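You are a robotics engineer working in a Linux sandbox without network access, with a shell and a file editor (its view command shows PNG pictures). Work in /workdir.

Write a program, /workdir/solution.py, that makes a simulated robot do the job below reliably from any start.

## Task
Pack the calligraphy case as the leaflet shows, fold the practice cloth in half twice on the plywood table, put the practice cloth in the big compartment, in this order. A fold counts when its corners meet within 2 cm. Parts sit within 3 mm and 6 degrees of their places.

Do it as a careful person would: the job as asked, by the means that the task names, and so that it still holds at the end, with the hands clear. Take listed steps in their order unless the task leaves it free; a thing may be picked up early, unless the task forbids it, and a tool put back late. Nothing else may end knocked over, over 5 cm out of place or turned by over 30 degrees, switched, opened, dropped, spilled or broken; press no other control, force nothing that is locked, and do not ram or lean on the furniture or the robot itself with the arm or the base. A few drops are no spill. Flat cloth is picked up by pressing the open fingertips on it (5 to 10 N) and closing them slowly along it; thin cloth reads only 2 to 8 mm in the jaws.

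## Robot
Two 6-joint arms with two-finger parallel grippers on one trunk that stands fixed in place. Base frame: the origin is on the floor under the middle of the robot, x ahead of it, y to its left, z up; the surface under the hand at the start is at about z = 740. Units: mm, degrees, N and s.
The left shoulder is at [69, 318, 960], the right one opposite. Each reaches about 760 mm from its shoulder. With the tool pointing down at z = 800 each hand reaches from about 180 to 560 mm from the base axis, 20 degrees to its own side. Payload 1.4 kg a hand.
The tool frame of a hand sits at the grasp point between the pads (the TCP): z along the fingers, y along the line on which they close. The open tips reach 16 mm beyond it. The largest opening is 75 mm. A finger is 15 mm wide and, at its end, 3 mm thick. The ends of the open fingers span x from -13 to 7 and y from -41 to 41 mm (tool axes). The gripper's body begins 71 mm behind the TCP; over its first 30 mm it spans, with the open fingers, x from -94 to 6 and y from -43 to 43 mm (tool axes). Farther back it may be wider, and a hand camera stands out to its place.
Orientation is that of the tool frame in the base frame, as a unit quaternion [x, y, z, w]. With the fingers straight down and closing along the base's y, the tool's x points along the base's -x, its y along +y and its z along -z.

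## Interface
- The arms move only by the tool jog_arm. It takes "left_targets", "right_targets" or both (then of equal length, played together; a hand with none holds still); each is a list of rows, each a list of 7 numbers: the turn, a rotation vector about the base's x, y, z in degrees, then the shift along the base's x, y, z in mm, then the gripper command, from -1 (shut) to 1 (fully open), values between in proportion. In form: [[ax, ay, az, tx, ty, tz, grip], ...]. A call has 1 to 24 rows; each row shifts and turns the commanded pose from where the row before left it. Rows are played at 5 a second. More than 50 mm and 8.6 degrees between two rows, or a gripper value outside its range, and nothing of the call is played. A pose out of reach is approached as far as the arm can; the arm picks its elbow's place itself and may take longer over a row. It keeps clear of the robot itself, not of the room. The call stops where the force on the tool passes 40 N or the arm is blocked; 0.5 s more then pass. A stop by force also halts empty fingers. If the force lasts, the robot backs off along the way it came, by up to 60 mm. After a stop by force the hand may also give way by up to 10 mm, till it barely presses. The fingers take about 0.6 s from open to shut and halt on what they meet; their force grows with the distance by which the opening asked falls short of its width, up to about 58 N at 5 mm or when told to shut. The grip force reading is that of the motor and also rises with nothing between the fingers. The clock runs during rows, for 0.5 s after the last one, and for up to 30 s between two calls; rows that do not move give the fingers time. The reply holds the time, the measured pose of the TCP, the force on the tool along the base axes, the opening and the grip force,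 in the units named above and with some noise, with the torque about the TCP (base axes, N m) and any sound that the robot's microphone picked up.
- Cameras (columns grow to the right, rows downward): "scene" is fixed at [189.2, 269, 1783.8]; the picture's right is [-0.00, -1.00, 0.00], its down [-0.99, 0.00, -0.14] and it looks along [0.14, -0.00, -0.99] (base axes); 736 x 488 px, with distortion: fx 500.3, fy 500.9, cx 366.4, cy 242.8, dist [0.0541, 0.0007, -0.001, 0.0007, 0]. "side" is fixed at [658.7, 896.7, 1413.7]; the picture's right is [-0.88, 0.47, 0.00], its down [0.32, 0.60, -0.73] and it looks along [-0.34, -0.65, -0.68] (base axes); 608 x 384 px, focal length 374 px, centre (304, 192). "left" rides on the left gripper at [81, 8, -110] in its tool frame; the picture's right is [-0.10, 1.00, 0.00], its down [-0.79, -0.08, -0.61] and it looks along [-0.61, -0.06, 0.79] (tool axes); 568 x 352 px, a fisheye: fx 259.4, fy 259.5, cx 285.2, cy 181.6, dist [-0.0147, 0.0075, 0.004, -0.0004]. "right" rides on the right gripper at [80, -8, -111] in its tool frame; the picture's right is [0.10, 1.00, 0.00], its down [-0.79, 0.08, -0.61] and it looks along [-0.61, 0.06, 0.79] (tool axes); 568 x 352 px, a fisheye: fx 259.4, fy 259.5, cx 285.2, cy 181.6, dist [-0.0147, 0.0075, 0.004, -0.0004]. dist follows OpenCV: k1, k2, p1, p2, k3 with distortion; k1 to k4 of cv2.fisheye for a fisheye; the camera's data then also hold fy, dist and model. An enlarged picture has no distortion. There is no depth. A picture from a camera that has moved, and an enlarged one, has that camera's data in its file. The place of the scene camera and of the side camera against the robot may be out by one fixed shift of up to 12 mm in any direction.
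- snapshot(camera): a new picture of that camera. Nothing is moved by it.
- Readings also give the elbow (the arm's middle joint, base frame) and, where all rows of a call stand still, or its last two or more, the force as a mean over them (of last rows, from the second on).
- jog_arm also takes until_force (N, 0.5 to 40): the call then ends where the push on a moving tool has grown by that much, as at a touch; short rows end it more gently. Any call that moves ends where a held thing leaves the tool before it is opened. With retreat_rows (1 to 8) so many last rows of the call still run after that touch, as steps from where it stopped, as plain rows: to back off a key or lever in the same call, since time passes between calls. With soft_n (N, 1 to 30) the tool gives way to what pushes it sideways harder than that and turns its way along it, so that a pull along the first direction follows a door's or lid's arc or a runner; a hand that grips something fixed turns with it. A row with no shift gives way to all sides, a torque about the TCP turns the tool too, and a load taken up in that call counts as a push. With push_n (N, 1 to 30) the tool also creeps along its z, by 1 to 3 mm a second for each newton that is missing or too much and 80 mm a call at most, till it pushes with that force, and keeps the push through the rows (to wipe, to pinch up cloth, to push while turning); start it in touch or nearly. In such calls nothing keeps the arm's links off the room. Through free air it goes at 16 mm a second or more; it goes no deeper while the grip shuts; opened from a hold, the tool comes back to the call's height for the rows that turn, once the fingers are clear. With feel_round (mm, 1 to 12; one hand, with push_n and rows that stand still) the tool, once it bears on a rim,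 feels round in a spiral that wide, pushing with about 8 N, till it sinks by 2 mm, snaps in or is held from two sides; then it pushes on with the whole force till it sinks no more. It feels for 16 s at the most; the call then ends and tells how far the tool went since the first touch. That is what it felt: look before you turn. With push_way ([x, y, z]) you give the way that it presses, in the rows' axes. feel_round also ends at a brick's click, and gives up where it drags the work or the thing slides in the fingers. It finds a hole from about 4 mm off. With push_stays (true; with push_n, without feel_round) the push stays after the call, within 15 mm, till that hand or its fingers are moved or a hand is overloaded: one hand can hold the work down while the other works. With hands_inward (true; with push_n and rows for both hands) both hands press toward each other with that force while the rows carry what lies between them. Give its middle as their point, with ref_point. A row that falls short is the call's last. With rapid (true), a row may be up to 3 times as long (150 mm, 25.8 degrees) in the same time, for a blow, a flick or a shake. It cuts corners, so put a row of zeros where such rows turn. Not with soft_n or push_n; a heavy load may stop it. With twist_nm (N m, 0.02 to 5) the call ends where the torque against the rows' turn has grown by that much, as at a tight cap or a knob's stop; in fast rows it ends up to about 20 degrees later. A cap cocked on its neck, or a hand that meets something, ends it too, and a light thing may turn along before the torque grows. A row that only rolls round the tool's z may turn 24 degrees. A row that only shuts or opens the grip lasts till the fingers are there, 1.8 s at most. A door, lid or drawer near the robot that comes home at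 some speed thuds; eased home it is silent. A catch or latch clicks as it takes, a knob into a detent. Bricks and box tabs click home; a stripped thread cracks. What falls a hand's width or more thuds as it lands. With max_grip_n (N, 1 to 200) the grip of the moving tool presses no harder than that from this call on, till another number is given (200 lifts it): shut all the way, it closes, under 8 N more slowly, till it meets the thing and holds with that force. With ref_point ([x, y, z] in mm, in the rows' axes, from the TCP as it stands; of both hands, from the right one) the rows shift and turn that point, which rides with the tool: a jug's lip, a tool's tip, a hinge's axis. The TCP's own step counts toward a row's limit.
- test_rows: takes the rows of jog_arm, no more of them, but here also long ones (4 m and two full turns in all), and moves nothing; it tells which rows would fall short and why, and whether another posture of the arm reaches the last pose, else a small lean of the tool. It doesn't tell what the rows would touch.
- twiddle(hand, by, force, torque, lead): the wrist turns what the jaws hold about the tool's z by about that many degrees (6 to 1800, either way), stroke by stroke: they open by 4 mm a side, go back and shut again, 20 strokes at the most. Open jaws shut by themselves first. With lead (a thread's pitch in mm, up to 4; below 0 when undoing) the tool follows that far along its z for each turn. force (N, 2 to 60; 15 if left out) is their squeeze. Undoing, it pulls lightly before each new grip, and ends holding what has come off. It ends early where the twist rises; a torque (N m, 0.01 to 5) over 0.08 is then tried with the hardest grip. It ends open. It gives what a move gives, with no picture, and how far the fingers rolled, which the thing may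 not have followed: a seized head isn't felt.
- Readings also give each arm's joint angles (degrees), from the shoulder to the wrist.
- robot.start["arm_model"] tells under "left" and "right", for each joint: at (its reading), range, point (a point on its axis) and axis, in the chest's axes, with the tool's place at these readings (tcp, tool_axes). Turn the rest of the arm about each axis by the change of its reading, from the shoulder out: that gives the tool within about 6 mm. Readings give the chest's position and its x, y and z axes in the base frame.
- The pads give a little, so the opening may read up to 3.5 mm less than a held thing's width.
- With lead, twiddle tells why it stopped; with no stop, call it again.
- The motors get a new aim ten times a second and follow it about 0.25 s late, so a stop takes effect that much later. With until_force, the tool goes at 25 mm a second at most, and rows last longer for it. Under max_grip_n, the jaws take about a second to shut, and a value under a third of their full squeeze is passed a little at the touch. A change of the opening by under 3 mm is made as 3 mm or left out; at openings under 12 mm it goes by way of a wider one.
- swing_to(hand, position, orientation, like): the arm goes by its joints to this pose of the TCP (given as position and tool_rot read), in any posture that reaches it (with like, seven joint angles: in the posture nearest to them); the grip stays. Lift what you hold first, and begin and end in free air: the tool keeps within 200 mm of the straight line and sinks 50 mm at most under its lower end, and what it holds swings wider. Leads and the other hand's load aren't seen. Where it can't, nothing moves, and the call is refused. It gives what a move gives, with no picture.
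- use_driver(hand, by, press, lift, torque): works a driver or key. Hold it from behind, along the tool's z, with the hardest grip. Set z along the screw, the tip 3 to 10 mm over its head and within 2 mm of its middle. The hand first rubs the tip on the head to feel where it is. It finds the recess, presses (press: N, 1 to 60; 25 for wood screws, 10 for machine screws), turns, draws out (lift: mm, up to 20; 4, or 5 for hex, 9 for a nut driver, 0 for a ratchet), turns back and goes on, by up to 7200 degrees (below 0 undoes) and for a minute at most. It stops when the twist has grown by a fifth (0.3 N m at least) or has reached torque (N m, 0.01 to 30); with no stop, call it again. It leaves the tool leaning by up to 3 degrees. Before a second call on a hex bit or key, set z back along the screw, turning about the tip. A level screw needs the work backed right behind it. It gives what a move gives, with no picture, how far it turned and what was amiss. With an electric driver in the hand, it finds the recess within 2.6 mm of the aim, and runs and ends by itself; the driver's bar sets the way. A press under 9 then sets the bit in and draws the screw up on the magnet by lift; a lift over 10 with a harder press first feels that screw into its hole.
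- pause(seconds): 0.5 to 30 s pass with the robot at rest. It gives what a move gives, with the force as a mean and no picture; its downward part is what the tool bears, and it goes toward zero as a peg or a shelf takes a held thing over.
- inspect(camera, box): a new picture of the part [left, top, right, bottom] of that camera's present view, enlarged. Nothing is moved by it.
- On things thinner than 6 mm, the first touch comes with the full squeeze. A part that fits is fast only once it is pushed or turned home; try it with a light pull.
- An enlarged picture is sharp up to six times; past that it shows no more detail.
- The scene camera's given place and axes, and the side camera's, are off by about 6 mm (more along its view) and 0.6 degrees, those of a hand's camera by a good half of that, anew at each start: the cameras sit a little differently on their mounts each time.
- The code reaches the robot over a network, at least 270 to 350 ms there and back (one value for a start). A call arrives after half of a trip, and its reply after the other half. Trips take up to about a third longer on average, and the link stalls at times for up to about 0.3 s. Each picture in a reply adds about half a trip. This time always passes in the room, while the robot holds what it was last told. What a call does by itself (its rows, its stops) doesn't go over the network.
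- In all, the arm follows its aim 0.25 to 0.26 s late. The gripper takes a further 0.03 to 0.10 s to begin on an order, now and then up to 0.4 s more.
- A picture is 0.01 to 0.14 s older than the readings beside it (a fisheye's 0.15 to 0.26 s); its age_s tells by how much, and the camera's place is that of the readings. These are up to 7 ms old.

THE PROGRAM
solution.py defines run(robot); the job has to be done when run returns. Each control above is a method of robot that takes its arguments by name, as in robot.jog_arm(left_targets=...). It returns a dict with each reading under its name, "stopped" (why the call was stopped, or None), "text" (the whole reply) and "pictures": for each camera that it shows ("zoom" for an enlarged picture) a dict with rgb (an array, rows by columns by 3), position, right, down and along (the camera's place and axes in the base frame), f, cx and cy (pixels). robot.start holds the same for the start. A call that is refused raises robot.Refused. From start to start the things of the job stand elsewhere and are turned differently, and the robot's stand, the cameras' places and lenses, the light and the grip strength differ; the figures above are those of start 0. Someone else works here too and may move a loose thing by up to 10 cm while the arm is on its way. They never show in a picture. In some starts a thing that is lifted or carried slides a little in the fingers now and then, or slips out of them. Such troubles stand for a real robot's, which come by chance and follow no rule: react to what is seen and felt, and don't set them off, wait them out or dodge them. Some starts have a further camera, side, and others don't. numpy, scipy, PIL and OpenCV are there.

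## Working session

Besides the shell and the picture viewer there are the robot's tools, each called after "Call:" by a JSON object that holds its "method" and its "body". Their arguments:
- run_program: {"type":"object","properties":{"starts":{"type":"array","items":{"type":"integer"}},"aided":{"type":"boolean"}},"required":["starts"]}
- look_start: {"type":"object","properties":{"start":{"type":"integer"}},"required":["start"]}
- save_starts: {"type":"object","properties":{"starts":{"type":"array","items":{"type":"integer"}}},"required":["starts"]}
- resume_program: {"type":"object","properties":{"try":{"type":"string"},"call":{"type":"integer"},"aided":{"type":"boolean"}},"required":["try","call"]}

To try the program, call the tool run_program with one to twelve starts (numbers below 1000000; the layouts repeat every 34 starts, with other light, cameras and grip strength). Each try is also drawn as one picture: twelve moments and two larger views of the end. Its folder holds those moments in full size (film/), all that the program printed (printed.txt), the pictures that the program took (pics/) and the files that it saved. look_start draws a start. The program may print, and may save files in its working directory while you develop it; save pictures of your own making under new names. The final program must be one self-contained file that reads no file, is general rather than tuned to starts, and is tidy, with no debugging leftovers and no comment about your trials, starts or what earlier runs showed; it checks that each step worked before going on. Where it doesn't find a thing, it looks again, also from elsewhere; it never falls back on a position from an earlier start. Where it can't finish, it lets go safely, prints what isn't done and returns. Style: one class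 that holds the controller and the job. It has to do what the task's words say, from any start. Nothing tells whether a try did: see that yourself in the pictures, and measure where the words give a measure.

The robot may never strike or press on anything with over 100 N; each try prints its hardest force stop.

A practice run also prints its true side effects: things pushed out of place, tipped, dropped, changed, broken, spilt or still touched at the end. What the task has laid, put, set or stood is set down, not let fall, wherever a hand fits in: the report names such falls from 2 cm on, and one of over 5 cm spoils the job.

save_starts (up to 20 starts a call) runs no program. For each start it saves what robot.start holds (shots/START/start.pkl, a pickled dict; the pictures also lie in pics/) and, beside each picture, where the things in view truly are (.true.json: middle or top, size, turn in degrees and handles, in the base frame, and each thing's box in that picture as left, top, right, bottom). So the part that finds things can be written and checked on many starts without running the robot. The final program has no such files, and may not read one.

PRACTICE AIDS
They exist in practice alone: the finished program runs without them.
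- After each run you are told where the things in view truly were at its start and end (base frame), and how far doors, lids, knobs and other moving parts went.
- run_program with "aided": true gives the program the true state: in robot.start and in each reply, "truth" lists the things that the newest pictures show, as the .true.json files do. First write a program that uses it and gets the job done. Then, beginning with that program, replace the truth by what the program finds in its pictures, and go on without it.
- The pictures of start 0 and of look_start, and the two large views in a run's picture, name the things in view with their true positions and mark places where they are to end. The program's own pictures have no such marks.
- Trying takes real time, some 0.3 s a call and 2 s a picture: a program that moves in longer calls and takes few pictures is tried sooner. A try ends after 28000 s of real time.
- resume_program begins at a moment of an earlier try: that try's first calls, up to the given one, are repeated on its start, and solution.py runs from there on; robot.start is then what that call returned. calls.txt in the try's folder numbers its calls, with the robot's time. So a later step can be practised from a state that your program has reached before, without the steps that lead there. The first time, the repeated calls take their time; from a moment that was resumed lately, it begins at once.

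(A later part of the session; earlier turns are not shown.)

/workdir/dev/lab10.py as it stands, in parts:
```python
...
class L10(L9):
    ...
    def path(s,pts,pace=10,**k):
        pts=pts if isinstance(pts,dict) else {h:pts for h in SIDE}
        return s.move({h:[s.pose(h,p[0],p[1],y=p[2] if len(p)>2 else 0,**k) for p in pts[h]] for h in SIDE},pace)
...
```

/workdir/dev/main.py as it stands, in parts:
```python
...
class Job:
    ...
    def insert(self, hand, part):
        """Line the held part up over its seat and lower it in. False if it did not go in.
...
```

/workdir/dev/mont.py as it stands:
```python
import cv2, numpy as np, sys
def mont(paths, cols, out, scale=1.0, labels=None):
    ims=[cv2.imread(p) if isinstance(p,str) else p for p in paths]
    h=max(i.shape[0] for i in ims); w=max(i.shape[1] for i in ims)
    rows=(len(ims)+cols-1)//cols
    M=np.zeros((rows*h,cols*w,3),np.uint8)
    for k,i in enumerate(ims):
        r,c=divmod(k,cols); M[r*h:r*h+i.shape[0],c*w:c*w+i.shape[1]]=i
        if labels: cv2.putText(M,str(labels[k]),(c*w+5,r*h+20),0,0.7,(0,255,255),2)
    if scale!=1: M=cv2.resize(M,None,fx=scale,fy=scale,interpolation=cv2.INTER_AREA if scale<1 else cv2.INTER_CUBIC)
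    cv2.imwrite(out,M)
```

```bash
cd /workdir; for s in 3 37 71 105 139 173; do echo == $s; grep '##' runs/033_start$s/log.txt | cut -c16- | grep -v 'f1 hang\|f1 pinch' | sed 's/ edge \[.*//; s/open \[[^]]*\] //; s/ lean.*//' | cut -c1-130; done
python - <<'E'
import sys,glob; sys.path.insert(0,'dev')
from mont import mont
import cv2
fs=[]
for s in (3,37,71,105,139,173):
    for t in ('f2shut_left','f2down_left','_f2','_c2'):
        f=glob.glob(f'runs/033_start{s}/x*{t}.png'); g=f'view/t_{s}_{t}.png'
        im=cv2.imread(sorted(f)[-1]) if f else im*0
        cv2.imwrite(g,cv2.resize(im[10:260,110:460] if 'left' in t else im[60:430,110:628],(490,350),interpolation=cv2.INTER_CUBIC)); fs.append(g)
mont(fs,4,'view/a.png',.9,[f[7:-4] for f in fs])
E
```

```text
== 3
steep [-15,-29] y0 [[-4,1],[-5,2]]
f1 free [[-5,1],[-6,2]]
edges -10.5 9.8 size [180. 279.] out 0
f2 pinch (50, 10) gaps L,R [3.0, 2.1] x R,L before [1.5 0.5] after [-1.4 -0.4] span 140
f2 hang [110,120,123,117] [[2,-14],[-42,9],[-41,-10]]
even D12 E60 {} [[-4,-15],[-5,-2],[-15,-21]]
even D0 E60 {} [[-6,-17],[-9,-4],[-23,-26]]
even D22 E60 {} [[-5,-17],[-7,-2],[-15,-24]]
even D6 E60 {} [[-6,-17],[-8,-2],[-20,-25]]
f2 free [[-5,-17],[-8,-2],[-20,-25]]
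c1 gaps [2.0, 1.8] size [142. 178.] a 124
c1 hang [116,134,128,130] [[12,-20],[-4,13],[-22,-18]]
even D6 E30 {} [[-10,-20],[-9,8],[-23,-18]]
c1 free [[-12,-18],[-8,8],[-22,-18]]
c2 gaps [1.6, 1.8] size [151. 176.] a 133
c2 hang [116,155,130,132] [[3,-23],[4,16],[-37,-43]]
even D6 E30 {} [[-16,-23],[-3,15],[-13,-34]]
c2 free [[-16,-22],[-2,15],[-13,-34]]
== 37
steep [-15,-29] y0 [[-3,7],[-8,7]]
f1 free [[-3,7],[-8,7]]
edges -11.5 8.3 size [178. 283.] out 4
f2 pinch (50, 10) gaps L,R [2.9, 1.9] x R,L before [1.3 2.2] after [-1.   1.1] span 143
f2 hang [103,137,155,91] [[4,-9],[-13,-14],[-19,-9]]
steep [0,0] y0 [[17,-3],[48,-27],[25,-14]]
steep [-20,-20] y0 [[19,-3],[40,-24],[9,-12]]
steep [-30,-30] y0 [[19,-1],[28,-24],[-8,-12]]
f2 free [[19,-1],[28,-24],[-8,-12]]
c1 gaps [0.0, 1.8] size [147. 179.] a 129
c1 hang [152,153,153,152] [[-10,6],[7,-8],[-13,-63]]
even D6 E30 {} [[0,15],[6,-11],[-28,-56]]
c1 free [[0,16],[7,-11],[-29,-58]]
c2 no plan
== 71
steep [-15,-29] y0 [[-3,8],[-3,8]]
f1 free [[-2,7],[-4,6]]
edges -11.5 5.800000000000001 size [177. 282.] out 0
f2 pinch (70, 10) gaps L,R [3.2, 2.9] x R,L before [ 4.3 -0.7] after [ 2.7 -0.8] span 141
f2 hang [100,114,114,88] [[3,-18],[-39,12],[-40,-6]]
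steep [0,0] y0 [[17,-3],[-7,-16],[-116,-2]]
steep [49,49] y0 [[15,0],[21,-2],[1,-13]]
f2 free [[15,1],[21,-2],[1,-13]]
c1 no plan
c2 no plan
== 105
steep [-15,-29] y0 [[4,7],[1,6]]
f1 free [[4,7],[1,6]]
edges -7.5 3.8000000000000007 size [175. 282.] out 4
f2 pinch (70, 10) gaps L,R [2.8, 3.1] x R,L before [0.5 1.7] after [1.3 0.7] span 148
f2 hang [98,102,120,106] [[13,3],[-15,-14],[-15,3]]
even D12 E60 {} [[-4,7],[-27,-23],[-27,-8]]
even D0 E60 {} [[3,2],[-22,-15],[-14,-3]]
even D22 E60 {} [[1,-3],[-28,-29],[-24,-18]]
even D6 E60 {} [[1,0],[-24,-13],[-26,4]]
f2 free [[2,0],[-23,-15],[-25,2]]
c1 gaps [3.5, 3.5] size [126. 170.] a 108
c1 hang [98,91,116,112] [[-1,12],[-11,9],[-28,32]]
even D6 E30 {} [[-9,15],[-22,9],[-31,35]]
c1 free [[-9,15],[-24,9],[-30,34]]
c2 gaps [0.0, 3.1] size [152. 187.] a 134
c2 hang [156,156,156,153] [[-7,11],[-15,9],[-24,7]]
even D6 E30 {} [[-9,13],[-8,14],[-19,19]]
c2 free [[-10,13],[-8,14],[-20,19]]
== 139
steep [-15,-29] y0 [[-31,2],[-6,6]]
steep [-28,-30] y0 [[13,2],[-12,1]]
steep [-21,-35] y0 [[3,5],[-3,7]]
f1 free [[3,6],[-3,6]]
edges -8.5 3.3000000000000007 size [174. 280.] out 2
f2 pinch (50, 10) gaps L,R [5.3, 1.9] x R,L before [0.8 1.1] after [-5.2  1.3] span 146
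f2 hang [114,121,126,123] [[2,2],[-14,-2],[-29,-10]]
even D12 E60 {} [[-6,1],[-1,-6],[-19,-6]]
even D0 E60 {} [[-7,5],[-2,-4],[-26,-3]]
even D22 E60 {} [[-9,8],[-5,-1],[-22,-2]]
even D6 E60 {} [[-7,8],[-4,3],[-22,1]]
f2 free [[-7,8],[-4,2],[-22,1]]
c1 gaps [3.4, 2.3] size [142. 177.] a 124
c1 hang [114,118,127,126] [[2,8],[-1,-1],[-7,-2]]
even D6 E30 {} [[-9,9],[-2,-7],[-22,-3]]
c1 free [[-9,9],[-3,-7],[-23,-4]]
c2 gaps [3.4, 2.7] size [145. 183.] a 127
c2 hang [111,113,125,123] [[1,13],[0,-2],[-5,2]]
even D6 E30 {} [[-7,9],[-1,-5],[-20,0]]
c2 free [[-7,9],[-1,-5],[-20,0]]
== 173
steep [-15,-29] y0 [[6,4],[-2,3]]
steep [-11,-29] y0 [[0,6],[-7,5]]
f1 free [[0,6],[-7,4]]
edges -9.5 7.300000000000001 size [177. 282.] out -3
f2 pinch (60, 10) gaps L,R [2.7, 2.4] x R,L before [1.4 0.3] after [-2.9 -2.4] span 138
f2 hang [109,130,141,110] [[4,-9],[-22,5],[-45,-7]]
steep [0,0] y0 [[3,0],[21,-6],[-6,-9]]
steep [-4,-4] y0 [[5,5],[25,6],[3,-1]]
steep [-12,-12] y0 [[8,2],[26,7],[-1,1]]
steep [-18,-18] y0 [[10,1],[27,8],[1,-1]]
f2 free [[10,3],[28,8],[2,-1]]
c1 gaps [3.0, 2.4] size [148. 174.] a 130
c1 hang [96,128,147,111] [[2,13],[-13,0],[-25,-4]]
even D6 E30 {} [[-10,14],[33,-3],[9,-4]]
c1 free [[-8,13],[34,-4],[9,-5]]
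c2 gaps [1.5, 2.1] size [158. 183.] a 140
c2 hang [115,153,153,119] [[2,8],[-7,3],[-9,-21]]
even D6 E30 {} [[1,7],[30,-1],[29,-13]]
c2 free [[1,7],[30,-1],[29,-13]]
```

View /workdir/view/a.png

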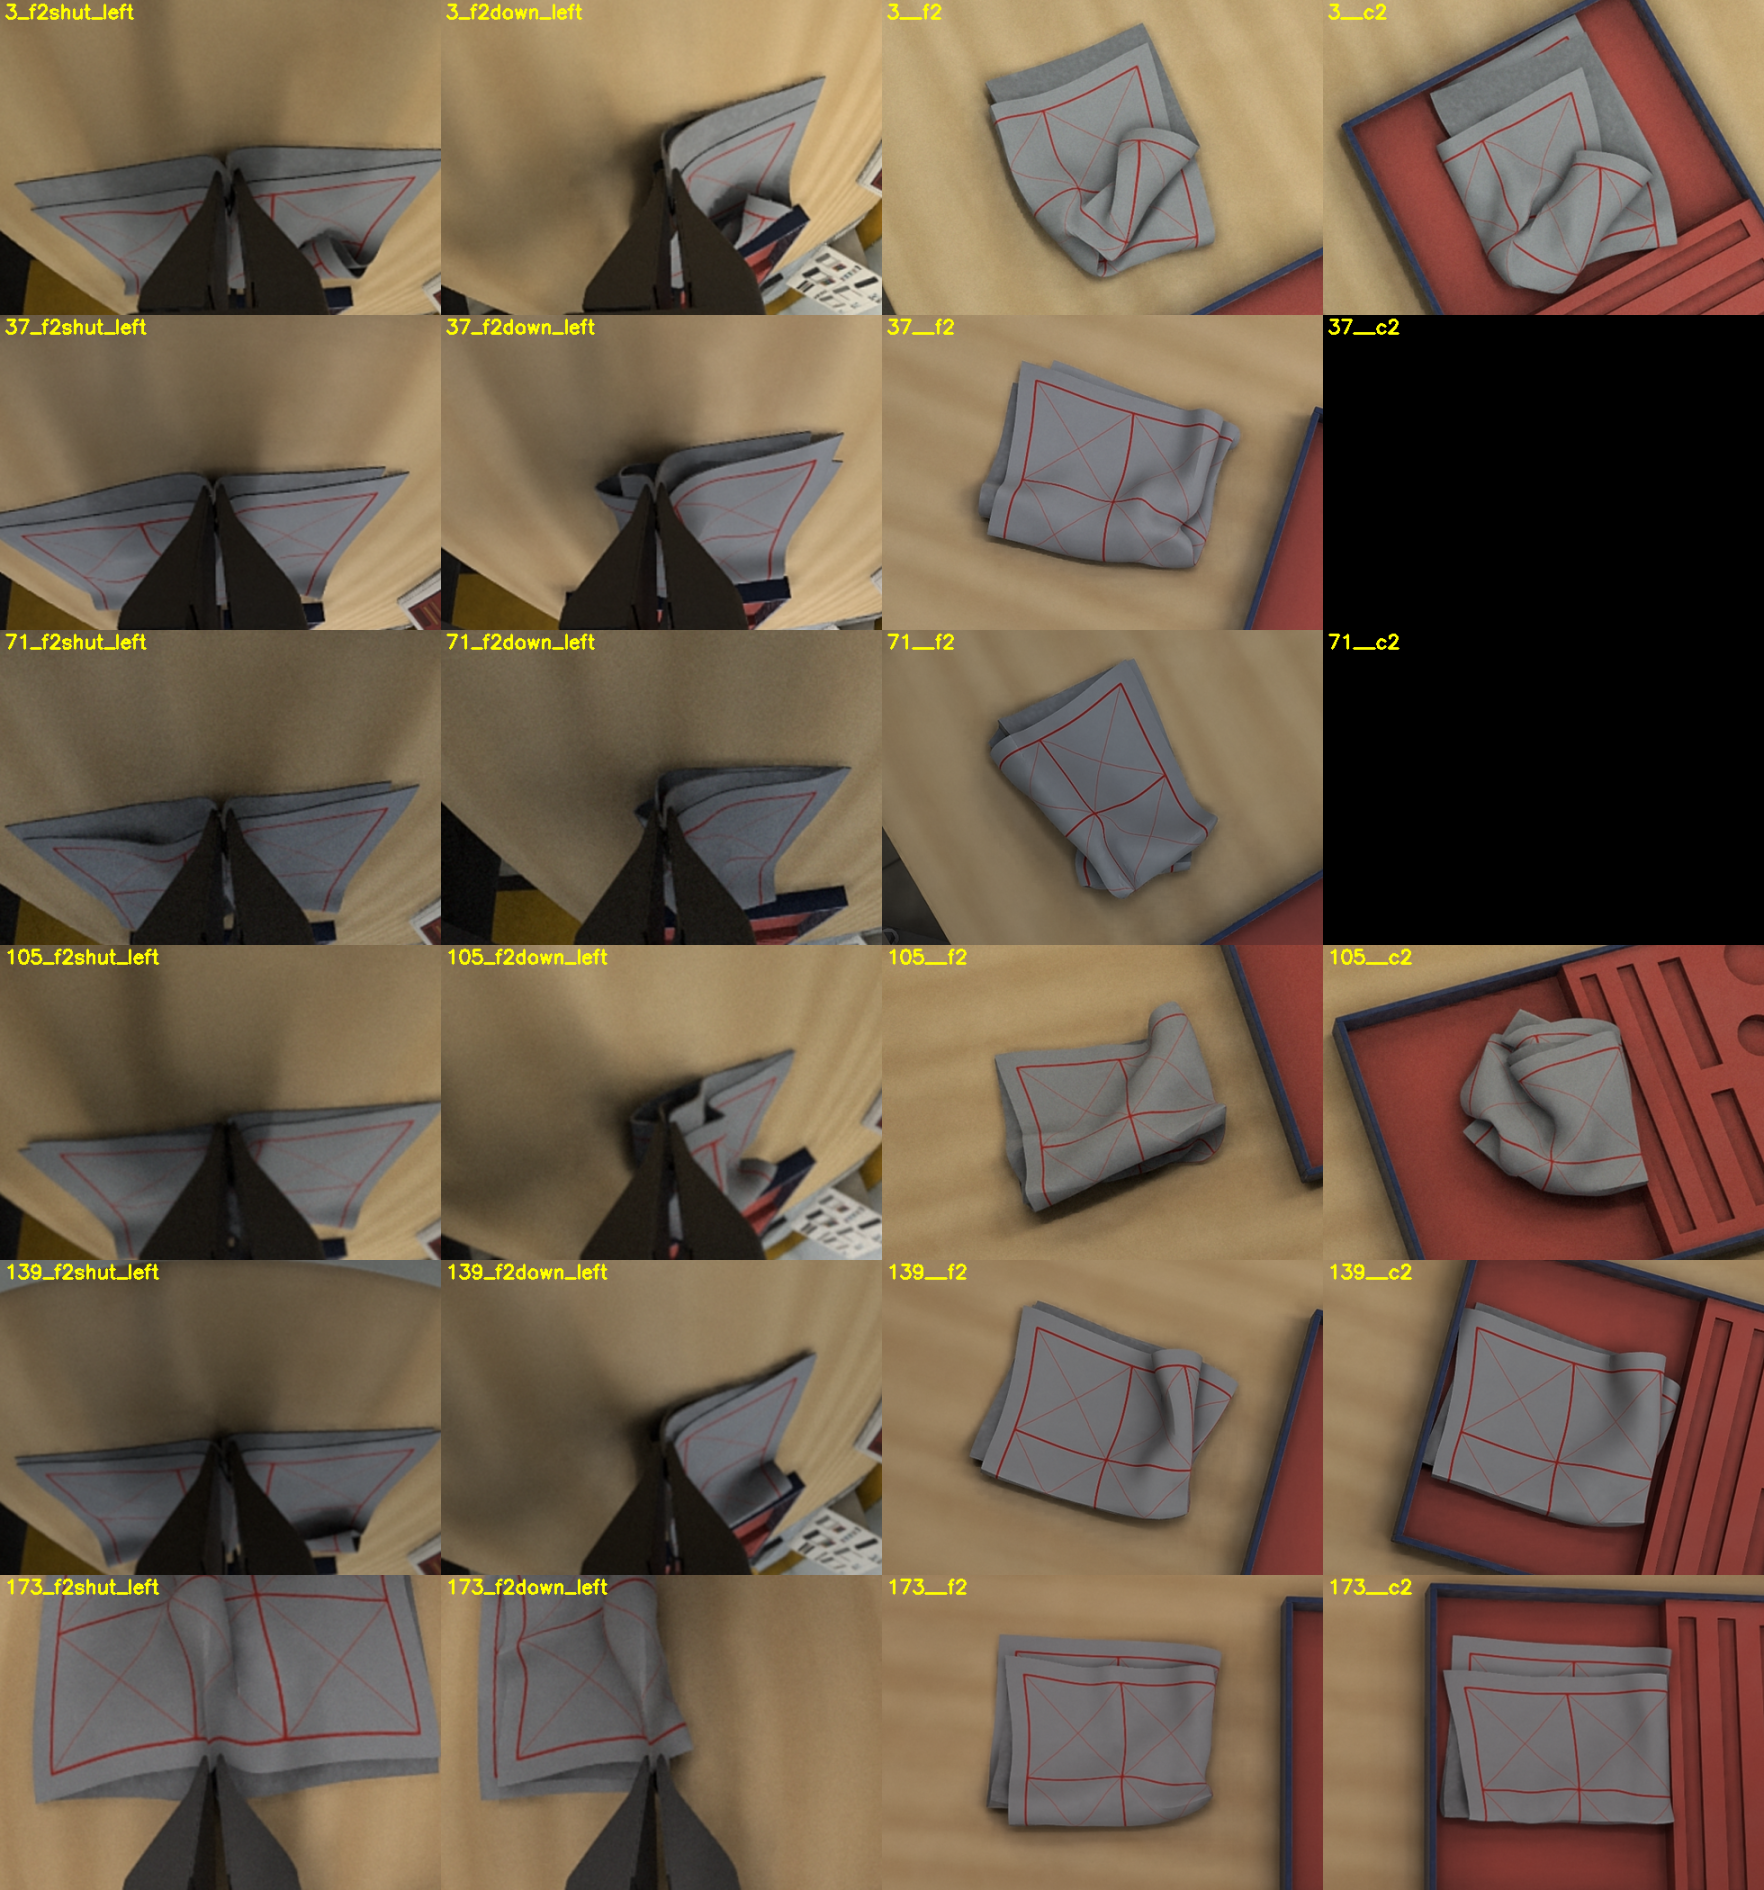

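```bash
cd /workdir; ls; wc -l src/* dev/lab*.py; cat solution.py; cat dev/lab10.py dev/lab11.py
```

```text
dev
pics
runs
shots
solution.py
src
start0
view
   189 src/10_geometry.py
   296 src/20_vision.py
   192 src/30_things.py
    60 src/35_ground.py
   269 src/37_search.py
    74 src/38_cloth_model.py
   373 src/40_control.py
    75 src/50_find.py
   343 src/60_parts.py
    92 src/70_cloth.py
   110 dev/lab.py
    58 dev/lab10.py
    36 dev/lab11.py
    27 dev/lab3.py
    43 dev/lab4.py
    63 dev/lab5.py
    61 dev/lab6.py
    50 dev/lab7.py
    47 dev/lab8.py
    56 dev/lab9.py
  2514 total
import sys; sys.path.insert(0,'/workdir/dev')
from lab11 import *
def work(j):
    j.setup(); out,gap,rows=[(0,50,0),(4,50,1),(0,70,1),(4,70,0),(2,50,0),(-3,60,1)][start_number()//34%6]
    j.fold_one()
    j.start2(rows,gap,10,out,(0,0,0) if rows else (40,35,25))
    if not rows:
        for k in [dict(D=12),dict(D=0),dict(D=22)]: j.even(**k); j.up()
        j.even(D=6)
    else:
        X=0.
        for k in range(4):
            Q=apply(inverse(j.E),j.steep(X))[:,0]; m=(Q[0]+Q[3]-Q[1]-Q[2])/2
            if abs(m)<4 or k==3: break
            X=max(X+.7*m,-45); j.up()
    j.done(apply(j.E2,(55,0,0)),0)
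    C=j.corners()
    if norm(C[:,None]-C).max()>60: return
    j.carry('c1',j.E2)
    j.carry('c2',j.case.pose@shift((-60,95,5)))
def run(robot): guard(robot,work,L11)
from lab9 import *
class L10(L9):
    def keyed(s,E,d,a,rolls): return [E@shift((-d*(a+56),0,a+22))@turn(Y,d*rolls[0]),E@shift((-d*a/2,0,a/2))@turn(Y,d*rolls[1]),E@lift(20)@turn(Y,d*rolls[2])]
    def hold(s,tag,F,E,d,span,a,gap,force,rolls=(0,0,0)):
        K=s.keyed(E,d,a,rolls); fr=[lift(a/2)@F,*swept(lift(a+36)@F,E@shift((-d*(a+40),0,a+22)))[:-1],*K]
        plan=s.duet(np.array([F,lift(25)@F,*fr]),span)
        if not np.isfinite(plan.cost): raise RuntimeError('no plan '+tag)
        P={h:np.array(p) for h,p in plan.paths.items()}; poses={h:P[h][0] for h in P}
        for h,T in s.apart(poses,80).items(): s.travel(h,T,gap); s.look(h)
        s.move({h:[s.raised(h,T,35),lift(18)@T,lift(8)@T] for h,T in poses.items()},10,learn=True); s.move(poses,4); t0=s.tips(); g0=[s.arms[h].gap for h in SIDE]
        if tag=='f2':
            for h in P: s.shot(tag+'open_'+h,cam=h)
        s.rub3(poses,0,force,0); t=s.tips()
        for h in P: s.shot(tag+'shut_'+h,cam=h)
        s.move({h:[lift(2)@s.tool(h),lift(12)@poses[h]] for h in P},8); G=[s.arms[h].gap for h in SIDE]
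        log('##',tag,'pinch',(gap,force),'open',g0,'gaps L,R',G,'x R,L before',apply(inverse(F),t0)[:,0].round(1),'after',apply(inverse(F),t)[:,0].round(1),'span',round(span))
        s.rise(tag,P,E,d,span,a)
    def rise(s,tag,P,E,d,span,a):
        s.move({h:P[h][1:-2] for h in P},18); s.robot.pause(seconds=1); G=s.c(tag+' hang'); t=s.tips(); s.keys={h:P[h][-3:] for h in P}; s.E,s.d,s.a,s.tag,s.spn=E,d,a,tag,span
        log('##',tag,'hang',c_(t[[1,0,0,1] if tag=='f1' else [1]*4,2]-G[:,2]),s.diff(G),'lean',{h[0]:c_([90-angle_between(T[:3,2],E[:3,0]) for T in P[h][-3:]]) for h in P})
    def path(s,pts,pace=10,**k):
        pts=pts if isinstance(pts,dict) else {h:pts for h in SIDE}
        return s.move({h:[s.pose(h,p[0],p[1],y=p[2] if len(p)>2 else 0,**k) for p in pts[h]] for h in SIDE},pace)
    def trial(s,name,pts,end,**k):
        first=(pts['left'] if isinstance(pts,dict) else pts)[0]
        s.path([(first[0],s.a+22)],16,**k); s.robot.pause(seconds=.6)
        s.path(pts,8,**k); s.path(end,10,**k); C=s.c('b'); log('##',name,s.diff(C),'edge',c_(apply(inverse(s.E),C)[:,0]*s.d+s.a))
        for h in SIDE: s.shot(s.tag+'down_'+h,cam=h)
        return C
    def steep(s,X,y=0,z=20,D=10):
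        a=s.a; b=a-34; X=X if isinstance(X,dict) else {h:X for h in SIDE}
        return s.trial(f'steep {c_(list(X.values()))} y{y:.0f}',{h:[(-55,a+14),(-25,a-D),(18,a-D),(22,a-D-10),(18+X[h],b,y),(18+X[h]+18,b-12,y),(18+X[h]+40,b-35,y)] for h in SIDE},{h:[(18+X[h]+b/2+8,b/2,y),(18+X[h]+b-12,z,y)] for h in SIDE})
    def fold_one(j):
        j.start1(1); X={'left':-18.,'right':-30.}; y=0
        for k in range(4):
            Q=apply(inverse(j.E),j.steep(X,y)); m={'left':Q[3]-Q[0],'right':Q[2]-Q[1]}; lat=-(m['left'][1]+m['right'][1])/2
            if max(abs(v[0]) for v in m.values())<5 and abs(lat)<2.5 or k==3: break
            for h in X: X[h]+=.9*m[h][0]
            y-=lat; j.up()
        j.done(origin(j.H),j.th)
    def start2(j,rows,gap,force,inset,rolls):
        cx,cy=origin(j.case.pose)[:2]; c=j.find_cloth(origin(j.H),j.th); K=c.corners; u=unit(K[1].mean(0)-K[0].mean(0)); j.c('half'); C=flatz(j.corners())
        v=unit(C[:2].mean(0)*0+(C[0]+C[3]-C[1]-C[2])); err=(C.mean(0)-K[0].mean(0))@v
        left,right=K[0].mean(0)+err*v+inset*u,K[1].mean(0)-16*u; span=norm(left-right); F=lift(2)@crease_between(right,left)@shift((17.1*rows,0,0)); j.span=span
        log('## centre error',round(err,1),'size',c.size.round())
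        j.E2=shift((340,cy+188+140,741)); j.hold('f2',F,j.E2,-1,span,137-gap/2+3+17*rows,gap,force,rolls)
    def carry(s,tag,E,roll=32,gap=58,low=2,out=5,D=6):
        c=s.find_cloth(apply(s.E2,(55,0,0)),0); S=c.frame@shift((-c.size[0]/2,0,0)); span=np.clip(c.size[1]-42,118,140); a=c.size[0]-18; B=s.c('before')
        F=S@shift((-out,0,low))@turn(Y,-roll)@shift((gap/2,0,0)); F0=shift(flatz(origin(F)))@shift(-origin(S))@S; R=turn(Y,-roll)
        fr=[F,lift(25)@F,lift(a/2+10)@F0@R,*(swept(lift(a+50)@F0,E@shift((a+40,0,a+45)))@R),*s.keyed(E,-1,a,(roll,roll,25))]
        plan=s.duet(np.array(fr),span)
        if not np.isfinite(plan.cost): log('##',tag,'no plan'); return
        P={k:np.array(p) for k,p in plan.paths.items()}; poses={k:P[k][0] for k in P}
        for k,T in s.apart(poses,90).items(): s.travel(k,T,gap); s.look(k)
        s.move({k:[lift(15)@T@lift(-40),T@lift(-25),T@lift(-8)] for k,T in poses.items()},10,learn=True); s.move(poses,4)
        for k in P: s.shot(tag+'open_'+k,cam=k)
        opening(s,0,8); s.move({k:[lift(2)@s.tool(k),P[k][1]] for k in P},8); log('##',tag,'gaps',[s.arms[k].gap for k in SIDE],'size',c.size.round(),'a',round(a))
        s.rise(tag,P,E,-1,span,a); s.even(D=D,E=30); s.done(apply(E,(55,0,0)),0)
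from lab10 import *
def profile(view,frame,xs,ys):
    P=apply(frame,np.stack(np.broadcast_arrays(xs[:,None],ys,0.),-1))
    return np.median(tints(sample(view.picture['rgb'],project(view,P)))-view.white,axis=1)
def open_edge(view,frame):
    """x of the lower and of the upper layer's edge"""
    xs=np.arange(-30,70,.5); t=profile(view,frame,xs,np.arange(-22,23,2.)); red=t[:,0]
    k=np.flatnonzero((red<.3)&(np.abs(t[:,1]-.07)<.17))[0]; rest=slice(k+14,k+100); line=k+14+red[rest].argmax()
    return xs[k],xs[line]-BORDER,t
BORDER=13.7
class L11(L10):
    def find_cloth(s,near,yaw=0):
        for hand in SIDE: s.park(hand,50)
        inside=near[1]<apply(s.case.pose,(0,188,0))[1]; s.view=s.scene_view(near,640)
        return cloth_shape(cloth_outline(s.view,near,s.table,[s.leaflet,*s.bodies(s.case if inside else None)]),yaw)
    def fold_one(j):
        j.start1(1); X={'left':-15.,'right':-29.}
        for k in range(3):
            Q=apply(inverse(j.E),j.steep(X,0)); m={'left':Q[3,0]-Q[0,0]+2,'right':Q[2,0]-Q[1,0]+3}
            if max(map(abs,m.values()))<7 or k==2: break
            for h in X: X[h]+=.45*m[h]
            j.up()
        j.done(origin(j.H),j.th)
    def start2(j,rows,gap,force,out,rolls,inner=18):
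        cx,cy=origin(j.case.pose)[:2]; c=j.find_cloth(origin(j.H),j.th); K=c.corners; u=unit(K[1].mean(0)-K[0].mean(0))
        O=shift(K[0].mean(0))@turn(Z,heading(u)); low,top,_=open_edge(j.view,O)
        left,right=apply(O,(top-out,0,0)),K[1].mean(0)-inner*u; span=norm(left-right); F=lift(1)@crease_between(right,left)@shift((17.1*rows,0,0)); j.span=span
        log('## edges',low,top,'size',c.size.round(),'out',out)
        j.E2=shift((340,cy+188+140,741)); j.hold('f2',F,j.E2,-1,span,137-gap/2+6+17*rows,gap,force,rolls)
if __name__=='__main__':
    import glob
    for st in (3,37,71,105,139,173,207):
        d=f'/workdir/runs/032_start{st}'; ck=glob.glob(d+'/ck_*_f1.pkl')[0]; n=int(ck.split('_')[-2]); R=Replay(d); j=L11.__new__(L11); j.robot=R; restore(j,ck)
        R.k=[k for k,c in enumerate(R.c) if c[0]=='inspect' and k>=n][0]-1; j.park=lambda *a:0
        c=j.find_cloth(origin(j.H),j.th); K=c.corners; u=unit(K[1].mean(0)-K[0].mean(0)); O=shift(K[0].mean(0))@turn(Z,heading(u)); low,top,t=open_edge(j.view,O)
        print(st,low,top,c.size.round(),(t[30:110:3,2]*100).round().astype(int).tolist())
```

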